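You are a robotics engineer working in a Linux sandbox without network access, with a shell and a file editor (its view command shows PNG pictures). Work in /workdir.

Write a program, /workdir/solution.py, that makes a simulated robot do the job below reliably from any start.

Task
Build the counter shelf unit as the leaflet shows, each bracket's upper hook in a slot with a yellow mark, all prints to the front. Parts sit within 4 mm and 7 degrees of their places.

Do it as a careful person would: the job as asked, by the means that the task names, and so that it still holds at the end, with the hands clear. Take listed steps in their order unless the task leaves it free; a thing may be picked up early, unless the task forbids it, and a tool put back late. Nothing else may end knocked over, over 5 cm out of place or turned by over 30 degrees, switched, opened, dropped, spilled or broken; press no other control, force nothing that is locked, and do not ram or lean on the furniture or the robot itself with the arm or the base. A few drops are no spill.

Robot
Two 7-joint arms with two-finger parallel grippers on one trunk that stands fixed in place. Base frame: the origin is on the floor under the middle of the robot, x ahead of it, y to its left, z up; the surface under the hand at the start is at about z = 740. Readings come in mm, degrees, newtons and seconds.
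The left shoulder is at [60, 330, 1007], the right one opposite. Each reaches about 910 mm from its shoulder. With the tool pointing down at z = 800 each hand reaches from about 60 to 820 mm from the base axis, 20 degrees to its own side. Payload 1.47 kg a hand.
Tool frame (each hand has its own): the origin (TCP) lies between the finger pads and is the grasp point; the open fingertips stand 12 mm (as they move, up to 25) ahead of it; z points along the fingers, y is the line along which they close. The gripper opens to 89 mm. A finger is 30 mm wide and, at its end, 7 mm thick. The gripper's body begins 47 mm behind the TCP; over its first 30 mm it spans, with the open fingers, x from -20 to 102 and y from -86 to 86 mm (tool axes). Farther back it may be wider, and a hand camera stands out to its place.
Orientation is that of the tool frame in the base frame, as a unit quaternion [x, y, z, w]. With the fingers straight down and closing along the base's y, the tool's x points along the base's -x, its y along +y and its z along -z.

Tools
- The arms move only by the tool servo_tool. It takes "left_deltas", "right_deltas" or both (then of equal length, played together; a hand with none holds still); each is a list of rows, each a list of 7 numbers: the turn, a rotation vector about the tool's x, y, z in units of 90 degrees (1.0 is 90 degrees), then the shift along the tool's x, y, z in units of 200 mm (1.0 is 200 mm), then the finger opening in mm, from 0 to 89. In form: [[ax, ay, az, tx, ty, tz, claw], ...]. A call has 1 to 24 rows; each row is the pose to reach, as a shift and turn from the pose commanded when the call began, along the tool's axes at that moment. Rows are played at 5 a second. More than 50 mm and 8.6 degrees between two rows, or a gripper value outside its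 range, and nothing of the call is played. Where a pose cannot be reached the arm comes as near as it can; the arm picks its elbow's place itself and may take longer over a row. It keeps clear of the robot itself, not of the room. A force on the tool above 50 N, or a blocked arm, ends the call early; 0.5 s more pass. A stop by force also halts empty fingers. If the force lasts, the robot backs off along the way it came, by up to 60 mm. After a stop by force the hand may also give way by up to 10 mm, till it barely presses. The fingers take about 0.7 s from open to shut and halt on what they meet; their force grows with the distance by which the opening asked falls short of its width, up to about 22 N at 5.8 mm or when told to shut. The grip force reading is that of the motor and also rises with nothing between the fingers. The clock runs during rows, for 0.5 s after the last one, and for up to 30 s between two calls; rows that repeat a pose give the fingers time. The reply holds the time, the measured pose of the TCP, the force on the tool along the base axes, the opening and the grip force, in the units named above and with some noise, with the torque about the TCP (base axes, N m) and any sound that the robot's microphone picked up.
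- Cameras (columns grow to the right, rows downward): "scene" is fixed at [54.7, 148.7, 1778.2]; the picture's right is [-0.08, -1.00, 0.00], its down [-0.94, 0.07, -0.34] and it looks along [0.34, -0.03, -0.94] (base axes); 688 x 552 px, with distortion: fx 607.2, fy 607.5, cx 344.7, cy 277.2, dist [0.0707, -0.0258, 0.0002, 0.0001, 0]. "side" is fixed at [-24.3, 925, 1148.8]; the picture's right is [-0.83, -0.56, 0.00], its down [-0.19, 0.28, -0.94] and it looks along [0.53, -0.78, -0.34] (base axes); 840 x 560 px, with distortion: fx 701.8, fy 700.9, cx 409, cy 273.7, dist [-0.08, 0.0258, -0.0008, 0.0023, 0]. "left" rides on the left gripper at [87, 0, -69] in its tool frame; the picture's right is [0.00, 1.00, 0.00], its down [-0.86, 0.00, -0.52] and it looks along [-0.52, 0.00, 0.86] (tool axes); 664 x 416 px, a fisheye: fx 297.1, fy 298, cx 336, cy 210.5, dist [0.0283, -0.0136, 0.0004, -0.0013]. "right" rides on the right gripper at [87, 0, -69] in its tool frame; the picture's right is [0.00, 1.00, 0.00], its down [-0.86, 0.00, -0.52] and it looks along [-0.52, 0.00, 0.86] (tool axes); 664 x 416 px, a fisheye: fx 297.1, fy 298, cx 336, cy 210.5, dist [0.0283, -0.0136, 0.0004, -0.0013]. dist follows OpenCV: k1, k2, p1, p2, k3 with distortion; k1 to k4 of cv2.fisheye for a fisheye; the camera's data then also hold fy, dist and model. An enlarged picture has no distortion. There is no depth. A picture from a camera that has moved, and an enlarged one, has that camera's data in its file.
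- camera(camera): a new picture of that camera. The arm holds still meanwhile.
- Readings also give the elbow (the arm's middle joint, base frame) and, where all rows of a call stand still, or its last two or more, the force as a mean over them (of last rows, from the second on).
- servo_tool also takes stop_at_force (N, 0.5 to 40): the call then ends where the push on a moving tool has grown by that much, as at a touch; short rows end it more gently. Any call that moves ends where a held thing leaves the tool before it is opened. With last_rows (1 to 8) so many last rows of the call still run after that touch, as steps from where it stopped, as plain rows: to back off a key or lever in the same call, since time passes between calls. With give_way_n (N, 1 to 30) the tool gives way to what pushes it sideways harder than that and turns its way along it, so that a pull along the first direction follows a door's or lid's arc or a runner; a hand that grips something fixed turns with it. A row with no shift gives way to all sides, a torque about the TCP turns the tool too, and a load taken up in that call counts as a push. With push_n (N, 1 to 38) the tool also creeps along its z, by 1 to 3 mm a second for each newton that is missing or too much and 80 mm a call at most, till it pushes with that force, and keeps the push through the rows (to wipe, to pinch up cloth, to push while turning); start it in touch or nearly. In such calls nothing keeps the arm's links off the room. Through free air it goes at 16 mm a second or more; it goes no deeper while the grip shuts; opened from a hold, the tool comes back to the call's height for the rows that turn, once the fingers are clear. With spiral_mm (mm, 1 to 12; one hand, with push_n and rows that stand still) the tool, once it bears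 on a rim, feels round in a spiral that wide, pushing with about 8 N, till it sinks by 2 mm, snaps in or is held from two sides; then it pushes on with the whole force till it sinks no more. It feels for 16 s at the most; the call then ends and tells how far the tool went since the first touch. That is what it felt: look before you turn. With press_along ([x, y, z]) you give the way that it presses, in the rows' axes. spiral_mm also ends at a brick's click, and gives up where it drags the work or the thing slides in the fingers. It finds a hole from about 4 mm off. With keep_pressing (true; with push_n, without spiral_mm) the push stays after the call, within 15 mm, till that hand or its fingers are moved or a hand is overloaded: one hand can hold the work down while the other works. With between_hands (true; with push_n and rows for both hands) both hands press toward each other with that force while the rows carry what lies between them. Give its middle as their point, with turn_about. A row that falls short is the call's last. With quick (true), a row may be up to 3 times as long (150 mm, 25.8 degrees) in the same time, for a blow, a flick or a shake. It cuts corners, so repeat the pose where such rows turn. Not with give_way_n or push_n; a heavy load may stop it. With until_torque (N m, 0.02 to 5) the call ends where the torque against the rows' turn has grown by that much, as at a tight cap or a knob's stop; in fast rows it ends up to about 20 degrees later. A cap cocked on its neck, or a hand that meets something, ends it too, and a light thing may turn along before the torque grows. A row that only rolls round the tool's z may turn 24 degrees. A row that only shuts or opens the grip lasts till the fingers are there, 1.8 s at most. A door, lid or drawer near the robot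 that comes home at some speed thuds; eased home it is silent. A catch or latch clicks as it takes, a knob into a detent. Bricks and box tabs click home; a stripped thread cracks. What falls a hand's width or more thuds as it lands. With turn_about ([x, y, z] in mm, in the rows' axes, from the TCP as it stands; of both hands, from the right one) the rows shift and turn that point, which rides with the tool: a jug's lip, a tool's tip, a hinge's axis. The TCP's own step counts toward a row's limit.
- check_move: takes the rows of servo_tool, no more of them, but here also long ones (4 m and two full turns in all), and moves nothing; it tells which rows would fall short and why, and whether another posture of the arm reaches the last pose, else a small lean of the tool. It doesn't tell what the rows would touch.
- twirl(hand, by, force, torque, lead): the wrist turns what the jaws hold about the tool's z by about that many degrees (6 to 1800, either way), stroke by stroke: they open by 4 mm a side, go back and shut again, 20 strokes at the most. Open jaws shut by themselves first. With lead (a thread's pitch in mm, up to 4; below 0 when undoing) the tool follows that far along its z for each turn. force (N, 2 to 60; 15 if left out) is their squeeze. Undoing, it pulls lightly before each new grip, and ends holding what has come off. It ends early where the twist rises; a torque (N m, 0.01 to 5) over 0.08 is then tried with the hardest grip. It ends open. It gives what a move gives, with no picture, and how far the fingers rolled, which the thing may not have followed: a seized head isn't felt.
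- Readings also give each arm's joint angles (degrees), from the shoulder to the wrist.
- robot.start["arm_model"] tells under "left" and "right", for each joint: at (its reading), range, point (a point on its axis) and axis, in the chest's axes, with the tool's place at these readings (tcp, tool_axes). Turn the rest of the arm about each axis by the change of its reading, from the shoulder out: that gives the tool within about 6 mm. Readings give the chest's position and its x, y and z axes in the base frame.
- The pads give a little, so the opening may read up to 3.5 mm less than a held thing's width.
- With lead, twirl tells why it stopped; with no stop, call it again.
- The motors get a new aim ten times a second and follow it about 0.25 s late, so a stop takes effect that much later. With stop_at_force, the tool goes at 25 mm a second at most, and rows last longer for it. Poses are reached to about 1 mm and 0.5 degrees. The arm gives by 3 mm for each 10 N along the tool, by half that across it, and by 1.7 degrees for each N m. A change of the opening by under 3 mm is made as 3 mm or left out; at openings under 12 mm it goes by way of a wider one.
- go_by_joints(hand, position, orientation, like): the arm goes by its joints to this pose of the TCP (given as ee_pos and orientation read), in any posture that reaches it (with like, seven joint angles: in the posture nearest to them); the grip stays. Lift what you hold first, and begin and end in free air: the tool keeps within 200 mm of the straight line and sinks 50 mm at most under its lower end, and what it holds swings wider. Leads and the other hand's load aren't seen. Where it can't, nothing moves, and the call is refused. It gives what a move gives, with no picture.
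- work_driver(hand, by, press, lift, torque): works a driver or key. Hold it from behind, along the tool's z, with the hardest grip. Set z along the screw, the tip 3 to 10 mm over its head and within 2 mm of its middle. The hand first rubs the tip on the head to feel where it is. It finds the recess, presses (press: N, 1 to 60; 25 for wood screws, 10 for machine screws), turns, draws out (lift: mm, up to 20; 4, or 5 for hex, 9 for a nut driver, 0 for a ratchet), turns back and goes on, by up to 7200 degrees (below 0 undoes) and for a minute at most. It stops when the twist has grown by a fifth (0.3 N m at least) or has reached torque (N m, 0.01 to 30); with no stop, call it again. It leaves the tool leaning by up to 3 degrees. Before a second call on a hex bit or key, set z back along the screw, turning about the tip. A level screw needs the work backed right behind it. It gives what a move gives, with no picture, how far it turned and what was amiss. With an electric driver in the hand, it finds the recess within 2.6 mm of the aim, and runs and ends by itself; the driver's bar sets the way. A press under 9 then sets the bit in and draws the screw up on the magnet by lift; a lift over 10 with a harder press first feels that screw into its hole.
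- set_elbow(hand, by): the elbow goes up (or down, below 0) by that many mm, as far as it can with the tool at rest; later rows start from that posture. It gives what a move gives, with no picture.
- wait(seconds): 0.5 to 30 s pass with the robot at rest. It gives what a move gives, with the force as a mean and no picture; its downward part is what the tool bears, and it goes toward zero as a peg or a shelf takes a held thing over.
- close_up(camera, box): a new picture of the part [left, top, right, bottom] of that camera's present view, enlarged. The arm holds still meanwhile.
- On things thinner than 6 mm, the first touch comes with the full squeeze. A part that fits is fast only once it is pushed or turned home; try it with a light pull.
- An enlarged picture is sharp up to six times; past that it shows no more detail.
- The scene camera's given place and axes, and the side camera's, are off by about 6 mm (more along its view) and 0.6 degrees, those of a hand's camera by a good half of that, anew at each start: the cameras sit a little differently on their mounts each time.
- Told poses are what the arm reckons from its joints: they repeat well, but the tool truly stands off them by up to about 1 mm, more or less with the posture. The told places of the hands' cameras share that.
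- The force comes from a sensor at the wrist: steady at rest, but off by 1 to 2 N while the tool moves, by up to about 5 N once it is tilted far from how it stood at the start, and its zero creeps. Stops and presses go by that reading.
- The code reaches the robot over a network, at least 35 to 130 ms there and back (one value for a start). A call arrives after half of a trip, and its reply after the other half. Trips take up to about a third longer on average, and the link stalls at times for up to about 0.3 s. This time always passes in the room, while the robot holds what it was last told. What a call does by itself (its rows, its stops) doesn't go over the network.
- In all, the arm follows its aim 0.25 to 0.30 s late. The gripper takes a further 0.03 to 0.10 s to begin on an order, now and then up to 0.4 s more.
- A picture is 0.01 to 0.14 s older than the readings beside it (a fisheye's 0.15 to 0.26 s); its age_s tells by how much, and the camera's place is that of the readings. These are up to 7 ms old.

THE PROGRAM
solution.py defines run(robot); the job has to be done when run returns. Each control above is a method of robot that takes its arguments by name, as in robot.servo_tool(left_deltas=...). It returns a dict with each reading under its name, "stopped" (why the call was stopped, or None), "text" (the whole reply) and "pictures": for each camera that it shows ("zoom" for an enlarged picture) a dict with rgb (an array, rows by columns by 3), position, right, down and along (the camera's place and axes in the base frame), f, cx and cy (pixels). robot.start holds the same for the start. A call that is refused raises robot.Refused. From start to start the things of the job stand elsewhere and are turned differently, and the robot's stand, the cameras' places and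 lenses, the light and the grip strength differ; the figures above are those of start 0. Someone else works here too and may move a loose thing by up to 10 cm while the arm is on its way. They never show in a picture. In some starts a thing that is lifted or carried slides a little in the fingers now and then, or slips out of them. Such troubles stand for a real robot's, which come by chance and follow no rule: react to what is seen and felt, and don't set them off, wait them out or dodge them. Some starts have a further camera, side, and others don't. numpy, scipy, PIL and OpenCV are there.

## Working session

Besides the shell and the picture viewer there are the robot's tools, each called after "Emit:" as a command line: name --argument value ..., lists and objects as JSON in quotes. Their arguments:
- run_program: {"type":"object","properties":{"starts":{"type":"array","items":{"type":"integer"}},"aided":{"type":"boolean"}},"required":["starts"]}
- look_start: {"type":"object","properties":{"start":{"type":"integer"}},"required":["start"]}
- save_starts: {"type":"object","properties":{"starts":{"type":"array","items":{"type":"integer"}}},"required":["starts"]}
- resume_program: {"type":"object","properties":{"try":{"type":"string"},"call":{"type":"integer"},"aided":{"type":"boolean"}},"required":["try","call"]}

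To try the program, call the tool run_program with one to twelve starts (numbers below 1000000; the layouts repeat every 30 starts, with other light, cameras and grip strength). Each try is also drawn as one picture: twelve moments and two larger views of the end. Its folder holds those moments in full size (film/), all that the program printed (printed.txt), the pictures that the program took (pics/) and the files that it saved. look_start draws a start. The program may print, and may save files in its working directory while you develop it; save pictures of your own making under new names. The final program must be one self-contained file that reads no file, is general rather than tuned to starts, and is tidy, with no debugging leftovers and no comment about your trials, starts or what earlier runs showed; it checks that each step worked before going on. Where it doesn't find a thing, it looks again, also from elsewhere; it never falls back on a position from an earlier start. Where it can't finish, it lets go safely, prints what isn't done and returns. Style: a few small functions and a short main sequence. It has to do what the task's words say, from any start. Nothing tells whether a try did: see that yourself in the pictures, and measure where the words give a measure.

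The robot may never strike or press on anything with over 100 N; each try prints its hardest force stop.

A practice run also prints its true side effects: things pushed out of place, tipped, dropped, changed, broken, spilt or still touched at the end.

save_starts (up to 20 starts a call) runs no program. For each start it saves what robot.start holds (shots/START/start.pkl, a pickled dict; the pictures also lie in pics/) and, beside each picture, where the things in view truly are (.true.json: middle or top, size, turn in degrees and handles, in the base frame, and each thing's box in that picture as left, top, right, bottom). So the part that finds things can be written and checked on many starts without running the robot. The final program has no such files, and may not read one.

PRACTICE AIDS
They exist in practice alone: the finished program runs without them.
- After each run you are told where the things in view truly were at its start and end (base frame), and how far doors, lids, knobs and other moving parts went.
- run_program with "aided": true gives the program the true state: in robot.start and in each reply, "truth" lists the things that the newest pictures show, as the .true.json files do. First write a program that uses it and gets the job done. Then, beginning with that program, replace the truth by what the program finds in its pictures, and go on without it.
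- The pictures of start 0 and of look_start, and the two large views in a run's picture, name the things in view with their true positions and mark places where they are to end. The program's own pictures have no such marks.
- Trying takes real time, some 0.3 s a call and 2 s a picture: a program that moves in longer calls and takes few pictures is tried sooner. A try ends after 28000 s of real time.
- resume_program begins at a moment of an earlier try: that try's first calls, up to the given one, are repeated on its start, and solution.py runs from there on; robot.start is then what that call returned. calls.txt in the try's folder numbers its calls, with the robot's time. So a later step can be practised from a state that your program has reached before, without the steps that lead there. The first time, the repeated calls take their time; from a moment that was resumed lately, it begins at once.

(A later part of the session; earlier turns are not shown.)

Emit:
run_program --starts '[150,175,178,181,182,184,187,190,194,197,200]' --aided true

```text
start 150: the program ran to its end; ended at 579 s after 257 calls; force stops 0; side effects: none; picture: runs/034_start150/film.png
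truly, at the start (base frame, mm): shelf base middle [544.0, 154.0, 761.0], turned 8.0 degrees; slotted upright middle [651.0, -86.0, 856.0], turned 101.0 degrees; back panel middle [418.0, -147.0, 794.0], turned -90.0 degrees; slotted upright middle [655.0, -214.0, 856.0], turned -4.0 degrees; back panel middle [473.0, -147.0, 794.0], turned -90.0 degrees; shelf bracket middle [303.0, 199.0, 765.0], turned -95.0 degrees; shelf divider middle [318.0, 230.0, 764.0], turned -5.0 degrees; shelf bracket middle [298.0, 137.0, 765.0], turned -95.0 degrees; shelf divider middle [313.0, 168.0, 764.0], turned -5.0 degrees; metal shelf middle [292.0, 381.0, 757.0], turned -94.0 degrees; price fence middle [322.0, -147.0, 761.0], turned -90.0 degrees; shelf bracket middle [293.0, 76.0, 765.0], turned -95.0 degrees; shelf divider middle [308.0, 106.0, 764.0], turned -5.0 degrees; shelf bracket middle [288.0, 14.0, 765.0], turned -95.0 degrees; shelf divider middle [303.0, 44.0, 764.0], turned -5.0 degrees; metal shelf middle [460.0, 406.0, 757.0], turned -91.0 degrees
truly, at the end (base frame, mm): shelf base middle [544.0, 154.0, 761.0], turned 8.0 degrees; slotted upright middle [632.0, 35.0, 776.0], turned 99.0 degrees; back panel middle [418.0, -147.0, 794.0], turned -90.0 degrees; slotted upright middle [306.0, 615.0, 750.0], turned -61.0 degrees; back panel middle [473.0, -147.0, 794.0], turned -90.0 degrees; shelf bracket middle [303.0, 199.0, 765.0], turned -95.0 degrees; shelf divider middle [318.0, 230.0, 764.0], turned -5.0 degrees; shelf bracket middle [298.0, 137.0, 765.0], turned -95.0 degrees; shelf divider middle [313.0, 168.0, 764.0], turned -5.0 degrees; metal shelf middle [292.0, 381.0, 757.0], turned -94.0 degrees; price fence middle [322.0, -147.0, 761.0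], turned -90.0 degrees; shelf bracket middle [293.0, 76.0, 765.0], turned -95.0 degrees; shelf divider middle [308.0, 106.0, 764.0], turned -5.0 degrees; shelf bracket middle [288.0, 14.0, 765.0], turned -95.0 degrees; shelf divider middle [303.0, 44.0, 764.0], turned -5.0 degrees; metal shelf middle [460.0, 406.0, 757.0], turned -91.0 degrees

start 175: the program ran to its end; ended at 2119 s after 1373 calls; force stops 0; side effects: none; picture: runs/034_start175/film.png
truly, at the start (base frame, mm): shelf base middle [589.0, 150.0, 761.0], turned -179.0 degrees; slotted upright middle [593.0, 13.0, 856.0], turned -143.0 degrees; back panel middle [481.0, -143.0, 794.0], turned -92.0 degrees; slotted upright middle [740.0, -150.0, 856.0], turned 110.0 degrees; back panel middle [536.0, -145.0, 794.0], turned -92.0 degrees; shelf bracket middle [344.0, 215.0, 765.0], turned -83.0 degrees; shelf divider middle [354.0, 248.0, 764.0], turned 7.0 degrees; shelf bracket middle [351.0, 153.0, 765.0], turned -83.0 degrees; shelf divider middle [361.0, 186.0, 764.0], turned 7.0 degrees; metal shelf middle [379.0, 400.0, 757.0], turned -90.0 degrees; price fence middle [386.0, -139.0, 761.0], turned -92.0 degrees; shelf bracket middle [359.0, 92.0, 765.0], turned -83.0 degrees; shelf divider middle [368.0, 125.0, 764.0], turned 7.0 degrees; shelf bracket middle [366.0, 30.0, 765.0], turned -83.0 degrees; shelf divider middle [375.0, 63.0, 764.0], turned 7.0 degrees; metal shelf middle [507.0, 404.0, 757.0], turned -95.0 degrees
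truly, at the end (base frame, mm): shelf base middle [589.0, 150.0, 761.0], turned -179.0 degrees; slotted upright middle [695.0, 104.0, 864.0], turned -179.0 degrees; back panel middle [590.0, 104.0, 928.0], turned 1.0 degrees; slotted upright middle [485.0, 102.0, 864.0], turned -179.0 degrees; back panel middle [591.0, 102.0, 831.0], turned 1.0 degrees; shelf bracket middle [485.0, 152.0, 924.0], turned -179.0 degrees; shelf divider middle [624.0, 158.0, 883.0], turned 91.0 degrees; shelf bracket middle [694.0, 154.0, 924.0], turned -179.0 degrees; shelf divider middle [625.0, 160.0, 971.0], turned 91.0 degrees; metal shelf middle [589.0, 163.0, 950.0], turned -179.0 degrees; price fence middle [589.0, 206.0, 778.0], turned -179.0 degrees; shelf bracket middle [485.0, 151.0, 836.0], turned -179.0 degrees; shelf divider middle [554.0, 159.0, 971.0], turned -89.0 degrees; shelf bracket middle [695.0, 153.0, 836.0], turned -179.0 degrees; shelf divider middle [555.0, 158.0, 883.0], turned -89.0 degrees; metal shelf middle [589.0, 161.0, 862.0], turned -179.0 degrees

start 178: the program ran to its end; ended at 2246 s after 1448 calls; force stops 0; side effects: none; picture: runs/034_start178/film.png
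truly, at the start (base frame, mm): shelf base middle [710.0, 114.0, 761.0], turned -83.0 degrees; slotted upright middle [827.0, 130.0, 856.0], turned -97.0 degrees; back panel middle [617.0, -147.0, 794.0], turned -90.0 degrees; slotted upright middle [854.0, -179.0, 856.0], turned -32.0 degrees; back panel middle [672.0, -147.0, 794.0], turned -90.0 degrees; shelf bracket middle [501.0, 212.0, 765.0], turned -88.0 degrees; shelf divider middle [513.0, 244.0, 764.0], turned 2.0 degrees; shelf bracket middle [503.0, 150.0, 765.0], turned -88.0 degrees; shelf divider middle [515.0, 182.0, 764.0], turned 2.0 degrees; metal shelf middle [507.0, 406.0, 757.0], turned -89.0 degrees; price fence middle [522.0, -147.0, 761.0], turned -90.0 degrees; shelf bracket middle [506.0, 88.0, 765.0], turned -88.0 degrees; shelf divider middle [518.0, 120.0, 764.0], turned 2.0 degrees; shelf bracket middle [508.0, 26.0, 765.0], turned -88.0 degrees; shelf divider middle [520.0, 58.0, 764.0], turned 2.0 degrees; metal shelf middle [668.0, 397.0, 757.0], turned -94.0 degrees
truly, at the end (base frame, mm): shelf base middle [662.0, 131.0, 761.0], turned -84.0 degrees; slotted upright middle [720.0, 31.0, 864.0], turned -84.0 degrees; back panel middle [709.0, 135.0, 831.0], turned -84.0 degrees; slotted upright middle [698.0, 240.0, 864.0], turned -84.0 degrees; back panel middle [708.0, 135.0, 928.0], turned -84.0 degrees; shelf bracket middle [670.0, 27.0, 836.0], turned -84.0 degrees; shelf divider middle [658.0, 95.0, 971.0], turned 6.0 degrees; shelf bracket middle [669.0, 26.0, 924.0], turned -84.0 degrees; shelf divider middle [651.0, 166.0, 971.0], turned -174.0 degrees; metal shelf middle [652.0, 130.0, 950.0], turned -84.0 degrees; price fence middle [611.0, 126.0, 876.0],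 turned -84.0 degrees; shelf bracket middle [648.0, 235.0, 924.0], turned -84.0 degrees; shelf divider middle [658.0, 94.0, 883.0], turned -174.0 degrees; shelf bracket middle [649.0, 235.0, 836.0], turned -84.0 degrees; shelf divider middle [651.0, 165.0, 883.0], turned -174.0 degrees; metal shelf middle [652.0, 130.0, 862.0], turned -84.0 degrees

start 181: the program ran to its end; ended at 3377 s after 1987 calls; force stops 0; side effects: none; picture: runs/034_start181/film.png
truly, at the start (base frame, mm): shelf base middle [545.0, 181.0, 761.0], turned -180.0 degrees; slotted upright middle [627.0, -48.0, 856.0], turned -117.0 degrees; back panel middle [416.0, -143.0, 794.0], turned -95.0 degrees; slotted upright middle [677.0, -144.0, 856.0], turned 54.0 degrees; back panel middle [471.0, -148.0, 794.0], turned -95.0 degrees; shelf bracket middle [316.0, 197.0, 765.0], turned -91.0 degrees; shelf divider middle [329.0, 228.0, 764.0], turned -1.0 degrees; shelf bracket middle [315.0, 135.0, 765.0], turned -91.0 degrees; shelf divider middle [329.0, 166.0, 764.0], turned -1.0 degrees; metal shelf middle [306.0, 399.0, 757.0], turned -100.0 degrees; price fence middle [321.0, -136.0, 761.0], turned -95.0 degrees; shelf bracket middle [314.0, 73.0, 765.0], turned -91.0 degrees; shelf divider middle [328.0, 104.0, 764.0], turned -1.0 degrees; shelf bracket middle [313.0, 11.0, 765.0], turned -91.0 degrees; shelf divider middle [327.0, 42.0, 764.0], turned -1.0 degrees; metal shelf middle [479.0, 380.0, 757.0], turned -87.0 degrees
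truly, at the end (base frame, mm): shelf base middle [545.0, 181.0, 761.0], turned -180.0 degrees; slotted upright middle [650.0, 134.0, 864.0], turned -180.0 degrees; back panel middle [545.0, 134.0, 831.0], turned 0.0 degrees; slotted upright middle [440.0, 134.0, 864.0], turned -180.0 degrees; back panel middle [545.0, 136.0, 928.0], turned -180.0 degrees; shelf bracket middle [441.0, 185.0, 924.0], turned -180.0 degrees; shelf divider middle [511.0, 191.0, 971.0], turned -90.0 degrees; shelf bracket middle [650.0, 185.0, 924.0], turned -180.0 degrees; shelf divider middle [580.0, 190.0, 971.0], turned -90.0 degrees; metal shelf middle [545.0, 194.0, 950.0], turned -180.0 degrees; price fence middle [546.0, 238.0, 778.0], turned -180.0 degrees; shelf bracket middle [441.0, 184.0, 836.0], turned 180.0 degrees; shelf divider middle [511.0, 190.0, 883.0], turned -90.0 degrees; shelf bracket middle [650.0, 184.0, 836.0], turned -180.0 degrees; shelf divider middle [581.0, 189.0, 883.0], turned -90.0 degrees; metal shelf middle [546.0, 193.0, 862.0], turned 180.0 degrees

start 182: the program ran to its end; ended at 2909 s after 1595 calls; force stops 0; side effects: none; picture: runs/034_start182/film.png
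truly, at the start (base frame, mm): shelf base middle [488.0, 205.0, 761.0], turned -92.0 degrees; slotted upright middle [622.0, 0.0, 856.0], turned 4.0 degrees; back panel middle [408.0, -47.0, 794.0], turned -88.0 degrees; slotted upright middle [602.0, 139.0, 856.0], turned -124.0 degrees; back panel middle [463.0, -45.0, 794.0], turned -88.0 degrees; shelf bracket middle [312.0, 299.0, 765.0], turned -94.0 degrees; shelf divider middle [327.0, 330.0, 764.0], turned -4.0 degrees; shelf bracket middle [307.0, 238.0, 765.0], turned -94.0 degrees; shelf divider middle [323.0, 268.0, 764.0], turned -4.0 degrees; metal shelf middle [296.0, 486.0, 757.0], turned -96.0 degrees; price fence middle [313.0, -50.0, 761.0], turned -88.0 degrees; shelf bracket middle [303.0, 176.0, 765.0], turned -94.0 degrees; shelf divider middle [318.0, 206.0, 764.0], turned -4.0 degrees; shelf bracket middle [299.0, 114.0, 765.0], turned -94.0 degrees; shelf divider middle [314.0, 144.0, 764.0], turned -4.0 degrees; metal shelf middle [427.0, 489.0, 757.0], turned -92.0 degrees
truly, at the end (base frame, mm): shelf base middle [488.0, 205.0, 761.0], turned -92.0 degrees; slotted upright middle [532.0, 99.0, 864.0], turned -92.0 degrees; back panel middle [534.0, 204.0, 928.0], turned 88.0 degrees; slotted upright middle [538.0, 309.0, 864.0], turned -92.0 degrees; back panel middle [535.0, 202.0, 831.0], turned -92.0 degrees; shelf bracket middle [488.0, 310.0, 924.0], turned -92.0 degrees; shelf divider middle [327.0, 330.0, 764.0], turned -4.0 degrees; shelf bracket middle [483.0, 101.0, 836.0], turned -92.0 degrees; shelf divider middle [322.0, 268.0, 764.0], turned -4.0 degrees; metal shelf middle [296.0, 486.0, 757.0], turned -96.0 degrees; price fence middle [388.0, 116.0, 753.0],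 turned -102.0 degrees; shelf bracket middle [489.0, 310.0, 836.0], turned -92.0 degrees; shelf divider middle [481.0, 171.0, 883.0], turned -1.0 degrees; shelf bracket middle [285.0, 84.0, 741.0], turned -21.0 degrees; shelf divider middle [481.0, 240.0, 883.0], turned 179.0 degrees; metal shelf middle [477.0, 205.0, 862.0], turned -91.0 degrees

start 184: the program ran to its end; ended at 3086 s after 1817 calls; force stops 0; side effects: none; picture: runs/034_start184/film.png
truly, at the start (base frame, mm): shelf base middle [524.0, 79.0, 761.0], turned -88.0 degrees; slotted upright middle [664.0, 87.0, 856.0], turned -64.0 degrees; back panel middle [405.0, -179.0, 794.0], turned -91.0 degrees; slotted upright middle [635.0, -62.0, 856.0], turned 117.0 degrees; back panel middle [460.0, -180.0, 794.0], turned -91.0 degrees; shelf bracket middle [351.0, 155.0, 765.0], turned -97.0 degrees; shelf divider middle [368.0, 184.0, 764.0], turned -7.0 degrees; shelf bracket middle [344.0, 93.0, 765.0], turned -97.0 degrees; shelf divider middle [360.0, 123.0, 764.0], turned -7.0 degrees; metal shelf middle [321.0, 340.0, 757.0], turned -91.0 degrees; price fence middle [309.0, -177.0, 761.0], turned -91.0 degrees; shelf bracket middle [336.0, 31.0, 765.0], turned -97.0 degrees; shelf divider middle [353.0, 61.0, 764.0], turned -7.0 degrees; shelf bracket middle [329.0, -30.0, 765.0], turned -97.0 degrees; shelf divider middle [346.0, 0.0, 764.0], turned -7.0 degrees; metal shelf middle [473.0, 348.0, 757.0], turned -92.0 degrees
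truly, at the end (base frame, mm): shelf base middle [524.0, 79.0, 761.0], turned -88.0 degrees; slotted upright middle [566.0, 186.0, 864.0], turned -88.0 degrees; back panel middle [571.0, 82.0, 831.0], turned 92.0 degrees; slotted upright middle [576.0, -24.0, 864.0], turned -88.0 degrees; back panel middle [570.0, 81.0, 928.0], turned -88.0 degrees; shelf bracket middle [517.0, 184.0, 836.0], turned -88.0 degrees; shelf divider middle [515.0, 114.0, 883.0], turned -178.0 degrees; shelf bracket middle [526.0, -26.0, 836.0], turned -88.0 degrees; shelf divider middle [424.0, 66.0, 764.0], turned -16.0 degrees; metal shelf middle [513.0, 78.0, 950.0], turned -87.0 degrees; price fence middle [467.0, 77.0, 778.0], turned -88.0 degrees; shelf bracket middle [525.0, -26.0, 924.0], turned -88.0 degrees; shelf divider middle [517.0, 43.0, 883.0], turned -178.0 degrees; shelf bracket middle [516.0, 184.0, 924.0], turned -87.0 degrees; shelf divider middle [514.0, 113.0, 971.0], turned -177.0 degrees; metal shelf middle [513.0, 78.0, 862.0], turned -88.0 degrees

start 187: the program ran to its end; ended at 3638 s after 2160 calls; force stops 1, the hardest at 50 N; side effects: none; picture: runs/034_start187/film.png
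truly, at the start (base frame, mm): shelf base middle [540.0, 141.0, 761.0], turned 6.0 degrees; slotted upright middle [622.0, -74.0, 856.0], turned -156.0 degrees; back panel middle [403.0, -94.0, 794.0], turned -90.0 degrees; slotted upright middle [659.0, -176.0, 856.0], turned -119.0 degrees; back panel middle [458.0, -94.0, 794.0], turned -90.0 degrees; shelf bracket middle [305.0, 275.0, 765.0], turned -94.0 degrees; shelf divider middle [320.0, 305.0, 764.0], turned -4.0 degrees; shelf bracket middle [301.0, 213.0, 765.0], turned -94.0 degrees; shelf divider middle [316.0, 243.0, 764.0], turned -4.0 degrees; metal shelf middle [301.0, 457.0, 757.0], turned 99.0 degrees; price fence middle [308.0, -94.0, 761.0], turned -90.0 degrees; shelf bracket middle [297.0, 151.0, 765.0], turned -94.0 degrees; shelf divider middle [312.0, 182.0, 764.0], turned -4.0 degrees; shelf bracket middle [293.0, 89.0, 765.0], turned -94.0 degrees; shelf divider middle [308.0, 120.0, 764.0], turned -4.0 degrees; metal shelf middle [451.0, 455.0, 757.0], turned -93.0 degrees
truly, at the end (base frame, mm): shelf base middle [540.0, 141.0, 761.0], turned 6.0 degrees; slotted upright middle [640.0, 199.0, 864.0], turned 6.0 degrees; back panel middle [536.0, 188.0, 831.0], turned -174.0 degrees; slotted upright middle [431.0, 177.0, 864.0], turned 6.0 degrees; back panel middle [536.0, 186.0, 928.0], turned -174.0 degrees; shelf bracket middle [644.0, 148.0, 924.0], turned 6.0 degrees; shelf divider middle [576.0, 138.0, 883.0], turned -84.0 degrees; shelf bracket middle [436.0, 127.0, 924.0], turned 6.0 degrees; shelf divider middle [576.0, 135.0, 971.0], turned 95.0 degrees; metal shelf middle [542.0, 130.0, 862.0], turned 6.0 degrees; price fence middle [547.0, 84.0, 778.0], turned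 6.0 degrees; shelf bracket middle [644.0, 149.0, 836.0], turned 6.0 degrees; shelf divider middle [506.0, 129.0, 883.0], turned 96.0 degrees; shelf bracket middle [436.0, 128.0, 836.0], turned 6.0 degrees; shelf divider middle [506.0, 128.0, 971.0], turned 95.0 degrees; metal shelf middle [541.0, 129.0, 950.0], turned 6.0 degrees

start 190: the program ran to its end; ended at 3600 s after 1897 calls; force stops 3, the hardest at 63 N; side effects: none; picture: runs/034_start190/film.png
truly, at the start (base frame, mm): shelf base middle [503.0, 58.0, 761.0], turned -82.0 degrees; slotted upright middle [624.0, -156.0, 856.0], turned -178.0 degrees; back panel middle [418.0, -197.0, 794.0], turned -90.0 degrees; slotted upright middle [235.0, -305.0, 856.0], turned -70.0 degrees; back panel middle [473.0, -197.0, 794.0], turned -90.0 degrees; shelf bracket middle [336.0, 139.0, 765.0], turned -90.0 degrees; shelf divider middle [349.0, 170.0, 764.0], turned 0.0 degrees; shelf bracket middle [336.0, 77.0, 765.0], turned -90.0 degrees; shelf divider middle [349.0, 108.0, 764.0], turned 0.0 degrees; metal shelf middle [295.0, 334.0, 757.0], turned -91.0 degrees; price fence middle [322.0, -197.0, 761.0], turned -90.0 degrees; shelf bracket middle [336.0, 15.0, 765.0], turned -90.0 degrees; shelf divider middle [349.0, 46.0, 764.0], turned 0.0 degrees; shelf bracket middle [336.0, -47.0, 765.0], turned -90.0 degrees; shelf divider middle [349.0, -16.0, 764.0], turned 0.0 degrees; metal shelf middle [459.0, 324.0, 757.0], turned -98.0 degrees
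truly, at the end (base frame, mm): shelf base middle [509.0, 59.0, 761.0], turned -80.0 degrees; slotted upright middle [574.0, -37.0, 864.0], turned -80.0 degrees; back panel middle [554.0, 66.0, 928.0], turned 100.0 degrees; slotted upright middle [537.0, 170.0, 864.0], turned -80.0 degrees; back panel middle [555.0, 66.0, 831.0], turned -80.0 degrees; shelf bracket middle [488.0, 162.0, 836.0], turned -80.0 degrees; shelf divider middle [359.0, 134.0, 765.0], turned 9.0 degrees; shelf bracket middle [525.0, -46.0, 836.0], turned -80.0 degrees; shelf divider middle [323.0, 33.0, 777.0], turned -179.0 degrees; metal shelf middle [295.0, 334.0, 757.0], turned -91.0 degrees; price fence middle [420.0, 17.0, 741.0], turned -88.0 degrees; shelf bracket middle [334.0, 14.0, 765.0], turned -89.0 degrees; shelf divider middle [343.0, 46.0, 764.0], turned 1.0 degrees; shelf bracket middle [487.0, 162.0, 924.0], turned -80.0 degrees; shelf divider middle [478.0, 546.0, 760.0], turned 169.0 degrees; metal shelf middle [402.0, 16.0, 780.0], turned -82.0 degrees

start 194: the program ran to its end; ended at 1585 s after 811 calls; force stops 0; side effects: none; picture: runs/034_start194/film.png
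truly, at the start (base frame, mm): shelf base middle [537.0, 68.0, 761.0], turned -92.0 degrees; slotted upright middle [670.0, -155.0, 856.0], turned 73.0 degrees; back panel middle [463.0, -193.0, 794.0], turned -86.0 degrees; slotted upright middle [692.0, 89.0, 856.0], turned -11.0 degrees; back panel middle [518.0, -189.0, 794.0], turned -86.0 degrees; shelf bracket middle [376.0, 167.0, 765.0], turned -91.0 degrees; shelf divider middle [389.0, 198.0, 764.0], turned -1.0 degrees; shelf bracket middle [375.0, 105.0, 765.0], turned -91.0 degrees; shelf divider middle [388.0, 136.0, 764.0], turned -1.0 degrees; metal shelf middle [356.0, 351.0, 757.0], turned -91.0 degrees; price fence middle [368.0, -199.0, 761.0], turned -86.0 degrees; shelf bracket middle [374.0, 43.0, 765.0], turned -91.0 degrees; shelf divider middle [388.0, 74.0, 764.0], turned -1.0 degrees; shelf bracket middle [373.0, -19.0, 765.0], turned -91.0 degrees; shelf divider middle [387.0, 12.0, 764.0], turned -1.0 degrees; metal shelf middle [467.0, 348.0, 757.0], turned -90.0 degrees
truly, at the end (base frame, mm): shelf base middle [537.0, 68.0, 761.0], turned -92.0 degrees; slotted upright middle [581.0, -39.0, 864.0], turned -91.0 degrees; back panel middle [585.0, 65.0, 831.0], turned -93.0 degrees; slotted upright middle [589.0, 171.0, 864.0], turned -92.0 degrees; back panel middle [476.0, -195.0, 759.0], turned -96.0 degrees; shelf bracket middle [376.0, 167.0, 765.0], turned -91.0 degrees; shelf divider middle [389.0, 198.0, 764.0], turned -1.0 degrees; shelf bracket middle [375.0, 105.0, 765.0], turned -91.0 degrees; shelf divider middle [388.0, 136.0, 764.0], turned -1.0 degrees; metal shelf middle [356.0, 351.0, 757.0], turned -91.0 degrees; price fence middle [367.0, -199.0, 761.0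], turned -87.0 degrees; shelf bracket middle [374.0, 43.0, 765.0], turned -91.0 degrees; shelf divider middle [388.0, 74.0, 764.0], turned -1.0 degrees; shelf bracket middle [373.0, -19.0, 765.0], turned -91.0 degrees; shelf divider middle [387.0, 12.0, 764.0], turned -1.0 degrees; metal shelf middle [467.0, 348.0, 757.0], turned -90.0 degrees

start 197: the program ran to its end; ended at 1666 s after 808 calls; force stops 0; side effects: none; picture: runs/034_start197/film.png
truly, at the start (base frame, mm): shelf base middle [504.0, 121.0, 761.0], turned -85.0 degrees; slotted upright middle [652.0, 33.0, 856.0], turned 180.0 degrees; back panel middle [406.0, -142.0, 794.0], turned -90.0 degrees; slotted upright middle [597.0, -49.0, 856.0], turned 101.0 degrees; back panel middle [461.0, -142.0, 794.0], turned -90.0 degrees; shelf bracket middle [293.0, 217.0, 765.0], turned -91.0 degrees; shelf divider middle [306.0, 249.0, 764.0], turned -1.0 degrees; shelf bracket middle [292.0, 155.0, 765.0], turned -91.0 degrees; shelf divider middle [306.0, 187.0, 764.0], turned -1.0 degrees; metal shelf middle [329.0, 410.0, 757.0], turned -93.0 degrees; price fence middle [311.0, -141.0, 761.0], turned -90.0 degrees; shelf bracket middle [291.0, 93.0, 765.0], turned -91.0 degrees; shelf divider middle [305.0, 125.0, 764.0], turned -1.0 degrees; shelf bracket middle [290.0, 31.0, 765.0], turned -91.0 degrees; shelf divider middle [304.0, 63.0, 764.0], turned -1.0 degrees; metal shelf middle [505.0, 389.0, 757.0], turned -70.0 degrees
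truly, at the end (base frame, mm): shelf base middle [504.0, 121.0, 761.0], turned -85.0 degrees; slotted upright middle [561.0, 21.0, 864.0], turned -85.0 degrees; back panel middle [552.0, 126.0, 831.0], turned 95.0 degrees; slotted upright middle [542.0, 230.0, 864.0], turned -85.0 degrees; back panel middle [458.0, -142.0, 759.0], turned -90.0 degrees; shelf bracket middle [293.0, 217.0, 765.0], turned -91.0 degrees; shelf divider middle [306.0, 249.0, 764.0], turned -1.0 degrees; shelf bracket middle [292.0, 155.0, 765.0], turned -91.0 degrees; shelf divider middle [306.0, 187.0, 764.0], turned -1.0 degrees; metal shelf middle [329.0, 410.0, 757.0], turned -93.0 degrees; price fence middle [447.0, 117.0, 778.0], turned -85.0 degrees; shelf bracket middle [291.0, 93.0, 765.0], turned -91.0 degrees; shelf divider middle [305.0, 125.0, 764.0], turned -1.0 degrees; shelf bracket middle [290.0, 31.0, 765.0], turned -91.0 degrees; shelf divider middle [304.0, 63.0, 764.0], turned -1.0 degrees; metal shelf middle [505.0, 389.0, 757.0], turned -70.0 degrees

start 200: the program ran to its end; ended at 5425 s after 3201 calls; force stops 0; side effects: none; picture: runs/034_start200/film.png
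truly, at the start (base frame, mm): shelf base middle [478.0, 123.0, 761.0], turned -86.0 degrees; slotted upright middle [595.0, 161.0, 856.0], turned -81.0 degrees; back panel middle [419.0, -145.0, 794.0], turned -90.0 degrees; slotted upright middle [697.0, -152.0, 856.0], turned 149.0 degrees; back panel middle [474.0, -145.0, 794.0], turned -90.0 degrees; shelf bracket middle [299.0, 209.0, 765.0], turned -86.0 degrees; shelf divider middle [309.0, 241.0, 764.0], turned 4.0 degrees; shelf bracket middle [303.0, 147.0, 765.0], turned -86.0 degrees; shelf divider middle [314.0, 179.0, 764.0], turned 4.0 degrees; metal shelf middle [309.0, 403.0, 757.0], turned -95.0 degrees; price fence middle [323.0, -145.0, 761.0], turned -90.0 degrees; shelf bracket middle [308.0, 85.0, 765.0], turned -86.0 degrees; shelf divider middle [318.0, 117.0, 764.0], turned 4.0 degrees; shelf bracket middle [312.0, 23.0, 765.0], turned -86.0 degrees; shelf divider middle [323.0, 55.0, 764.0], turned 4.0 degrees; metal shelf middle [455.0, 404.0, 757.0], turned -92.0 degrees
truly, at the end (base frame, mm): shelf base middle [478.0, 123.0, 761.0], turned -86.0 degrees; slotted upright middle [517.0, 231.0, 864.0], turned -86.0 degrees; back panel middle [526.0, 127.0, 831.0], turned -86.0 degrees; slotted upright middle [533.0, 22.0, 864.0], turned -86.0 degrees; back panel middle [525.0, 127.0, 928.0], turned 94.0 degrees; shelf bracket middle [483.0, 18.0, 924.0], turned -86.0 degrees; shelf divider middle [351.0, 182.0, 765.0], turned 12.0 degrees; shelf bracket middle [467.0, 227.0, 924.0], turned -85.0 degrees; shelf divider middle [468.0, 158.0, 883.0], turned -175.0 degrees; metal shelf middle [466.0, 122.0, 950.0], turned -85.0 degrees; price fence middle [422.0, 119.0, 778.0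], turned -86.0 degrees; shelf bracket middle [468.0, 228.0, 836.0], turned -86.0 degrees; shelf divider middle [473.0, 89.0, 883.0], turned 5.0 degrees; shelf bracket middle [484.0, 18.0, 836.0], turned -86.0 degrees; shelf divider middle [472.0, 88.0, 971.0], turned -175.0 degrees; metal shelf middle [467.0, 123.0, 862.0], turned -85.0 degrees
```

```bash
cd /workdir; ls; wc -l src/*
```

```text
b.sh
old
pics
runs
shots
solution.py
src
src_022
start0
w
   73 src/a_head.py
  145 src/b_shapes.py
  184 src/c_fit.py
  170 src/d_hand.py
  128 src/e_plan.py
  316 src/f_find.py
  260 src/g_bench.py
  238 src/h_grasp.py
  308 src/i_work.py
   64 src/j_job.py
 1886 total
```

```bash
cd /workdir; grep -n "^[a-zA-Z ,]*: \|^calls\|DROP\|SKIPPED\|Error\|is built\|Not done" runs/034_*/log.txt | cut -c1-220 | head -150
```

```text
runs/034_start150/log.txt:13:left upright: the upright slipped from the fingers
runs/034_start150/log.txt:40:left upright: the upright is not to be seen in the fingers
runs/034_start150/log.txt:43:left upright: the upright is not to be seen in the fingers
runs/034_start150/log.txt:50:left upright: the upright is not to be seen in the fingers
runs/034_start150/log.txt:54:left upright: the upright is not to be seen in the fingers
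runs/034_start150/log.txt:57:left upright: the upright is not to be seen in the fingers
runs/034_start150/log.txt:60:left upright: the upright is not to be seen in the fingers
runs/034_start150/log.txt:62:left upright: the upright slipped from the fingers
runs/034_start150/log.txt:63:Not done, as the left upright could not be set. Still to be set: 2 x shelf, 2 x panel, 3 x fence, 4 x divider, 4 x bracket, 1 x header, 2 x upright.
runs/034_start150/log.txt:64:calls 256 sim 579.2 real 1364 cpu 296
runs/034_start175/log.txt:395:The shelf unit is built.
runs/034_start175/log.txt:397:calls 1373 sim 2119.3 real 2733 cpu 296
runs/034_start178/log.txt:404:The shelf unit is built.
runs/034_start178/log.txt:405:calls 1448 sim 2246.0 real 2748 cpu 264
runs/034_start181/log.txt:120:  DROP bracket ('carry', 3) [ 357.   33. 1040.]
runs/034_start181/log.txt:121:lower left bracket: the bracket was made to fall
runs/034_start181/log.txt:303:  DROP divider ('carry', 3) [ 344.   88. 1039.]
runs/034_start181/log.txt:304:lower left divider: the divider was made to fall
runs/034_start181/log.txt:336:lower right divider: the divider is not where it was
runs/034_start181/log.txt:350:  DROP divider ('carry', 8) [ 356.   42. 1107.]
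runs/034_start181/log.txt:351:lower right divider: the divider was made to fall
runs/034_start181/log.txt:388:  DROP bracket ('carry', 6) [ 358.  154. 1064.]
runs/034_start181/log.txt:389:upper left bracket: the bracket was made to fall
runs/034_start181/log.txt:437:  DROP bracket ('carry', 9) [ 402.  229. 1012.]
runs/034_start181/log.txt:438:upper right bracket: the bracket was made to fall
runs/034_start181/log.txt:574:The shelf unit is built.
runs/034_start181/log.txt:576:calls 1987 sim 3377.1 real 4056 cpu 595
runs/034_start182/log.txt:13:  DROP upright ('carry', 8) [ 540.  308. 1020.]
runs/034_start182/log.txt:14:left upright: the upright was made to fall
runs/034_start182/log.txt:59:  DROP fence ('carry', 7) [413. 168. 937.]
runs/034_start182/log.txt:60:bottom fence: the fence was made to fall
runs/034_start182/log.txt:105:  DROP panel ('carry', 6) [ 499.   73. 1097.]
runs/034_start182/log.txt:106:lower panel: the panel was made to fall
runs/034_start182/log.txt:172:  DROP bracket ('lift', 9) [276. 116. 834.]
runs/034_start182/log.txt:173:lower left bracket: the bracket was made to fall
runs/034_start182/log.txt:191:lower left bracket: the fingers did not get round the bracket
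runs/034_start182/log.txt:196:lower left bracket: the fingers did not get round the bracket
runs/034_start182/log.txt:201:lower left bracket: the fingers did not get round the bracket
runs/034_start182/log.txt:206:lower left bracket: the fingers did not get round the bracket
runs/034_start182/log.txt:344:upper right bracket: no bracket is within reach
runs/034_start182/log.txt:358:upper right bracket: no bracket is within reach
runs/034_start182/log.txt:362:upper right bracket: no bracket is within reach
runs/034_start182/log.txt:366:upper right bracket: no bracket is within reach
runs/034_start182/log.txt:370:upper right bracket: no bracket is within reach
runs/034_start182/log.txt:375:upper right bracket: no bracket is within reach
runs/034_start182/log.txt:379:upper right bracket: no bracket is within reach
runs/034_start182/log.txt:383:upper right bracket: no bracket is within reach
runs/034_start182/log.txt:384:Not done, as the upper right bracket could not be set. Still to be set: 1 x shelf, 1 x fence, 2 x divider, 1 x bracket, 1 x header.
runs/034_start182/log.txt:385:calls 1595 sim 2908.7 real 3654 cpu 650
runs/034_start184/log.txt:50:  DROP fence ('lift', 8) [ 309. -177.  827.]
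runs/034_start184/log.txt:51:bottom fence: the fence was made to fall
runs/034_start184/log.txt:128:  DROP bracket ('carry', 7) [465. 181. 874.]
runs/034_start184/log.txt:129:lower left bracket: the bracket was made to fall
runs/034_start184/log.txt:252:  DROP divider ('carry', 4) [375. 116. 991.]
runs/034_start184/log.txt:253:lower right divider: the divider was made to fall
runs/034_start184/log.txt:379:upper right divider: no divider is within reach
runs/034_start184/log.txt:383:upper right divider: no divider is within reach
runs/034_start184/log.txt:387:upper right divider: no divider is within reach
runs/034_start184/log.txt:392:upper right divider: no divider is within reach
runs/034_start184/log.txt:396:upper right divider: no divider is within reach
runs/034_start184/log.txt:400:upper right divider: no divider is within reach
runs/034_start184/log.txt:404:upper right divider: no divider is within reach
runs/034_start184/log.txt:408:upper right divider: no divider is within reach
runs/034_start184/log.txt:409:SKIPPED:  upper right divider
runs/034_start184/log.txt:433:The shelf unit is built.
runs/034_start184/log.txt:434:calls 1817 sim 3086.0 real 3587 cpu 511
runs/034_start187/log.txt:32:  DROP upright ('carry', 2) [ 622.  -24. 1006.]
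runs/034_start187/log.txt:33:right upright: the upright was made to fall
runs/034_start187/log.txt:73:bottom fence: the fence slipped from the fingers
runs/034_start187/log.txt:249:  DROP fence ('carry', 4) [394. -51. 947.]
runs/034_start187/log.txt:250:lower fence: the fence was made to fall
runs/034_start187/log.txt:268:lower fence: the fence is not between the fingers
runs/034_start187/log.txt:287:lower fence: the fence is not between the fingers
runs/034_start187/log.txt:306:lower fence: the fence is not between the fingers
runs/034_start187/log.txt:325:lower fence: the fence is not between the fingers
runs/034_start187/log.txt:345:lower fence: the fence is not between the fingers
runs/034_start187/log.txt:364:lower fence: the fence is not between the fingers
runs/034_start187/log.txt:383:lower fence: the fence is not between the fingers
runs/034_start187/log.txt:384:SKIPPED:  lower fence
runs/034_start187/log.txt:504:upper shelf: the shelf slipped from the fingers
runs/034_start187/log.txt:596:  DROP header ('carry', 2) [ 570.  384. 1039.]
runs/034_start187/log.txt:597:header: the header was made to fall
runs/034_start187/log.txt:634:The shelf unit is built.
runs/034_start187/log.txt:635:calls 2160 sim 3638.3 real 4345 cpu 796
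runs/034_start190/log.txt:56:  DROP fence ('carry', 8) [448.  50. 935.]
runs/034_start190/log.txt:57:bottom fence: the fence was made to fall
runs/034_start190/log.txt:200:  DROP shelf ('carry', 3) [ 443.  344. 1003.]
runs/034_start190/log.txt:201:lower shelf: the shelf was made to fall
runs/034_start190/log.txt:257:  DROP divider ('carry', 4) [420. 130. 989.]
runs/034_start190/log.txt:258:lower left divider: the divider was made to fall
runs/034_start190/log.txt:297:lower right divider: the fingers did not get round the divider
runs/034_start190/log.txt:302:lower right divider: the fingers did not get round the divider
runs/034_start190/log.txt:308:lower right divider: the arm cannot get there
runs/034_start190/log.txt:314:lower right divider: the shelf is not where it was
runs/034_start190/log.txt:338:lower right divider: the shelf is not where it was
runs/034_start190/log.txt:364:lower right divider: the shelf is not where it was
runs/034_start190/log.txt:379:lower right divider: the shelf is not where it was
runs/034_start190/log.txt:395:lower right divider: the shelf is not where it was
runs/034_start190/log.txt:396:SKIPPED:  lower right divider
runs/034_start190/log.txt:402:upper left bracket: the bracket is not where it was
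runs/034_start190/log.txt:418:upper left bracket: the bracket is not where it was
runs/034_start190/log.txt:445:upper left bracket: the bracket is not where it was
runs/034_start190/log.txt:501:upper right bracket: the bracket is not where it was
runs/034_start190/log.txt:526:upper right bracket: the bracket is not where it was
runs/034_start190/log.txt:541:upper right bracket: the bracket is not where it was
runs/034_start190/log.txt:556:upper right bracket: the bracket is not where it was
runs/034_start190/log.txt:571:upper right bracket: the bracket is not where it was
runs/034_start190/log.txt:587:upper right bracket: the bracket is not where it was
runs/034_start190/log.txt:602:upper right bracket: the bracket is not where it was
runs/034_start190/log.txt:617:upper right bracket: the bracket is not where it was
runs/034_start190/log.txt:618:Not done, as the upper right bracket could not be set. Still to be set: 1 x shelf, 1 x fence, 2 x divider, 1 x bracket, 1 x header.
runs/034_start190/log.txt:619:calls 1897 sim 3600.4 real 4695 cpu 1140
runs/034_start194/log.txt:13:  DROP upright ('carry', 9) [ 597.  171. 1024.]
runs/034_start194/log.txt:14:left upright: the upright was made to fall
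runs/034_start194/log.txt:118:  DROP panel ('carry', 3) [ 514. -184. 1098.]
runs/034_start194/log.txt:119:upper panel: the panel was made to fall
runs/034_start194/log.txt:132:upper panel: no panel is within reach
runs/034_start194/log.txt:136:upper panel: no panel is within reach
runs/034_start194/log.txt:140:upper panel: no panel is within reach
runs/034_start194/log.txt:144:upper panel: no panel is within reach
runs/034_start194/log.txt:148:upper panel: no panel is within reach
runs/034_start194/log.txt:152:upper panel: no panel is within reach
runs/034_start194/log.txt:157:upper panel: no panel is within reach
runs/034_start194/log.txt:158:Not done, as the upper panel could not be set. Still to be set: 2 x shelf, 1 x panel, 2 x fence, 4 x divider, 4 x bracket, 1 x header.
runs/034_start194/log.txt:159:calls 811 sim 1584.9 real 2379 cpu 512
runs/034_start197/log.txt:52:  DROP fence ('carry', 2) [ 331. -105.  935.]
runs/034_start197/log.txt:53:bottom fence: the fence was made to fall
runs/034_start197/log.txt:87:  DROP panel ('carry', 1) [ 455. -154. 1029.]
runs/034_start197/log.txt:88:lower panel: the panel was made to fall
runs/034_start197/log.txt:121:upper panel: no panel is within reach
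runs/034_start197/log.txt:125:upper panel: no panel is within reach
runs/034_start197/log.txt:129:upper panel: no panel is within reach
runs/034_start197/log.txt:133:upper panel: no panel is within reach
runs/034_start197/log.txt:137:upper panel: no panel is within reach
runs/034_start197/log.txt:141:upper panel: no panel is within reach
runs/034_start197/log.txt:145:upper panel: no panel is within reach
runs/034_start197/log.txt:149:upper panel: no panel is within reach
runs/034_start197/log.txt:150:Not done, as the upper panel could not be set. Still to be set: 2 x shelf, 1 x panel, 2 x fence, 4 x divider, 4 x bracket, 1 x header.
runs/034_start197/log.txt:151:calls 808 sim 1665.7 real 2251 cpu 434
runs/034_start200/log.txt:72:  DROP panel ('carry', 6) [ 430.  -77. 1096.]
runs/034_start200/log.txt:73:lower panel: the panel was made to fall
runs/034_start200/log.txt:275:lower panel: the lower panel does not go in
runs/034_start200/log.txt:458:lower panel: the lower panel does not go in
runs/034_start200/log.txt:568:lower panel: the panel has slid too far in the fingers
runs/034_start200/log.txt:618:lower left bracket: the bracket is not where it was
runs/034_start200/log.txt:667:  DROP bracket ('lift', 9) [288.  81. 838.]
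runs/034_start200/log.txt:668:lower left bracket: the bracket was made to fall
runs/034_start200/log.txt:767:  DROP fence ('carry', 5) [400.  88. 926.]
runs/034_start200/log.txt:768:lower fence: the fence was made to fall
runs/034_start200/log.txt:787:lower fence: the fingers did not get round the fence
```

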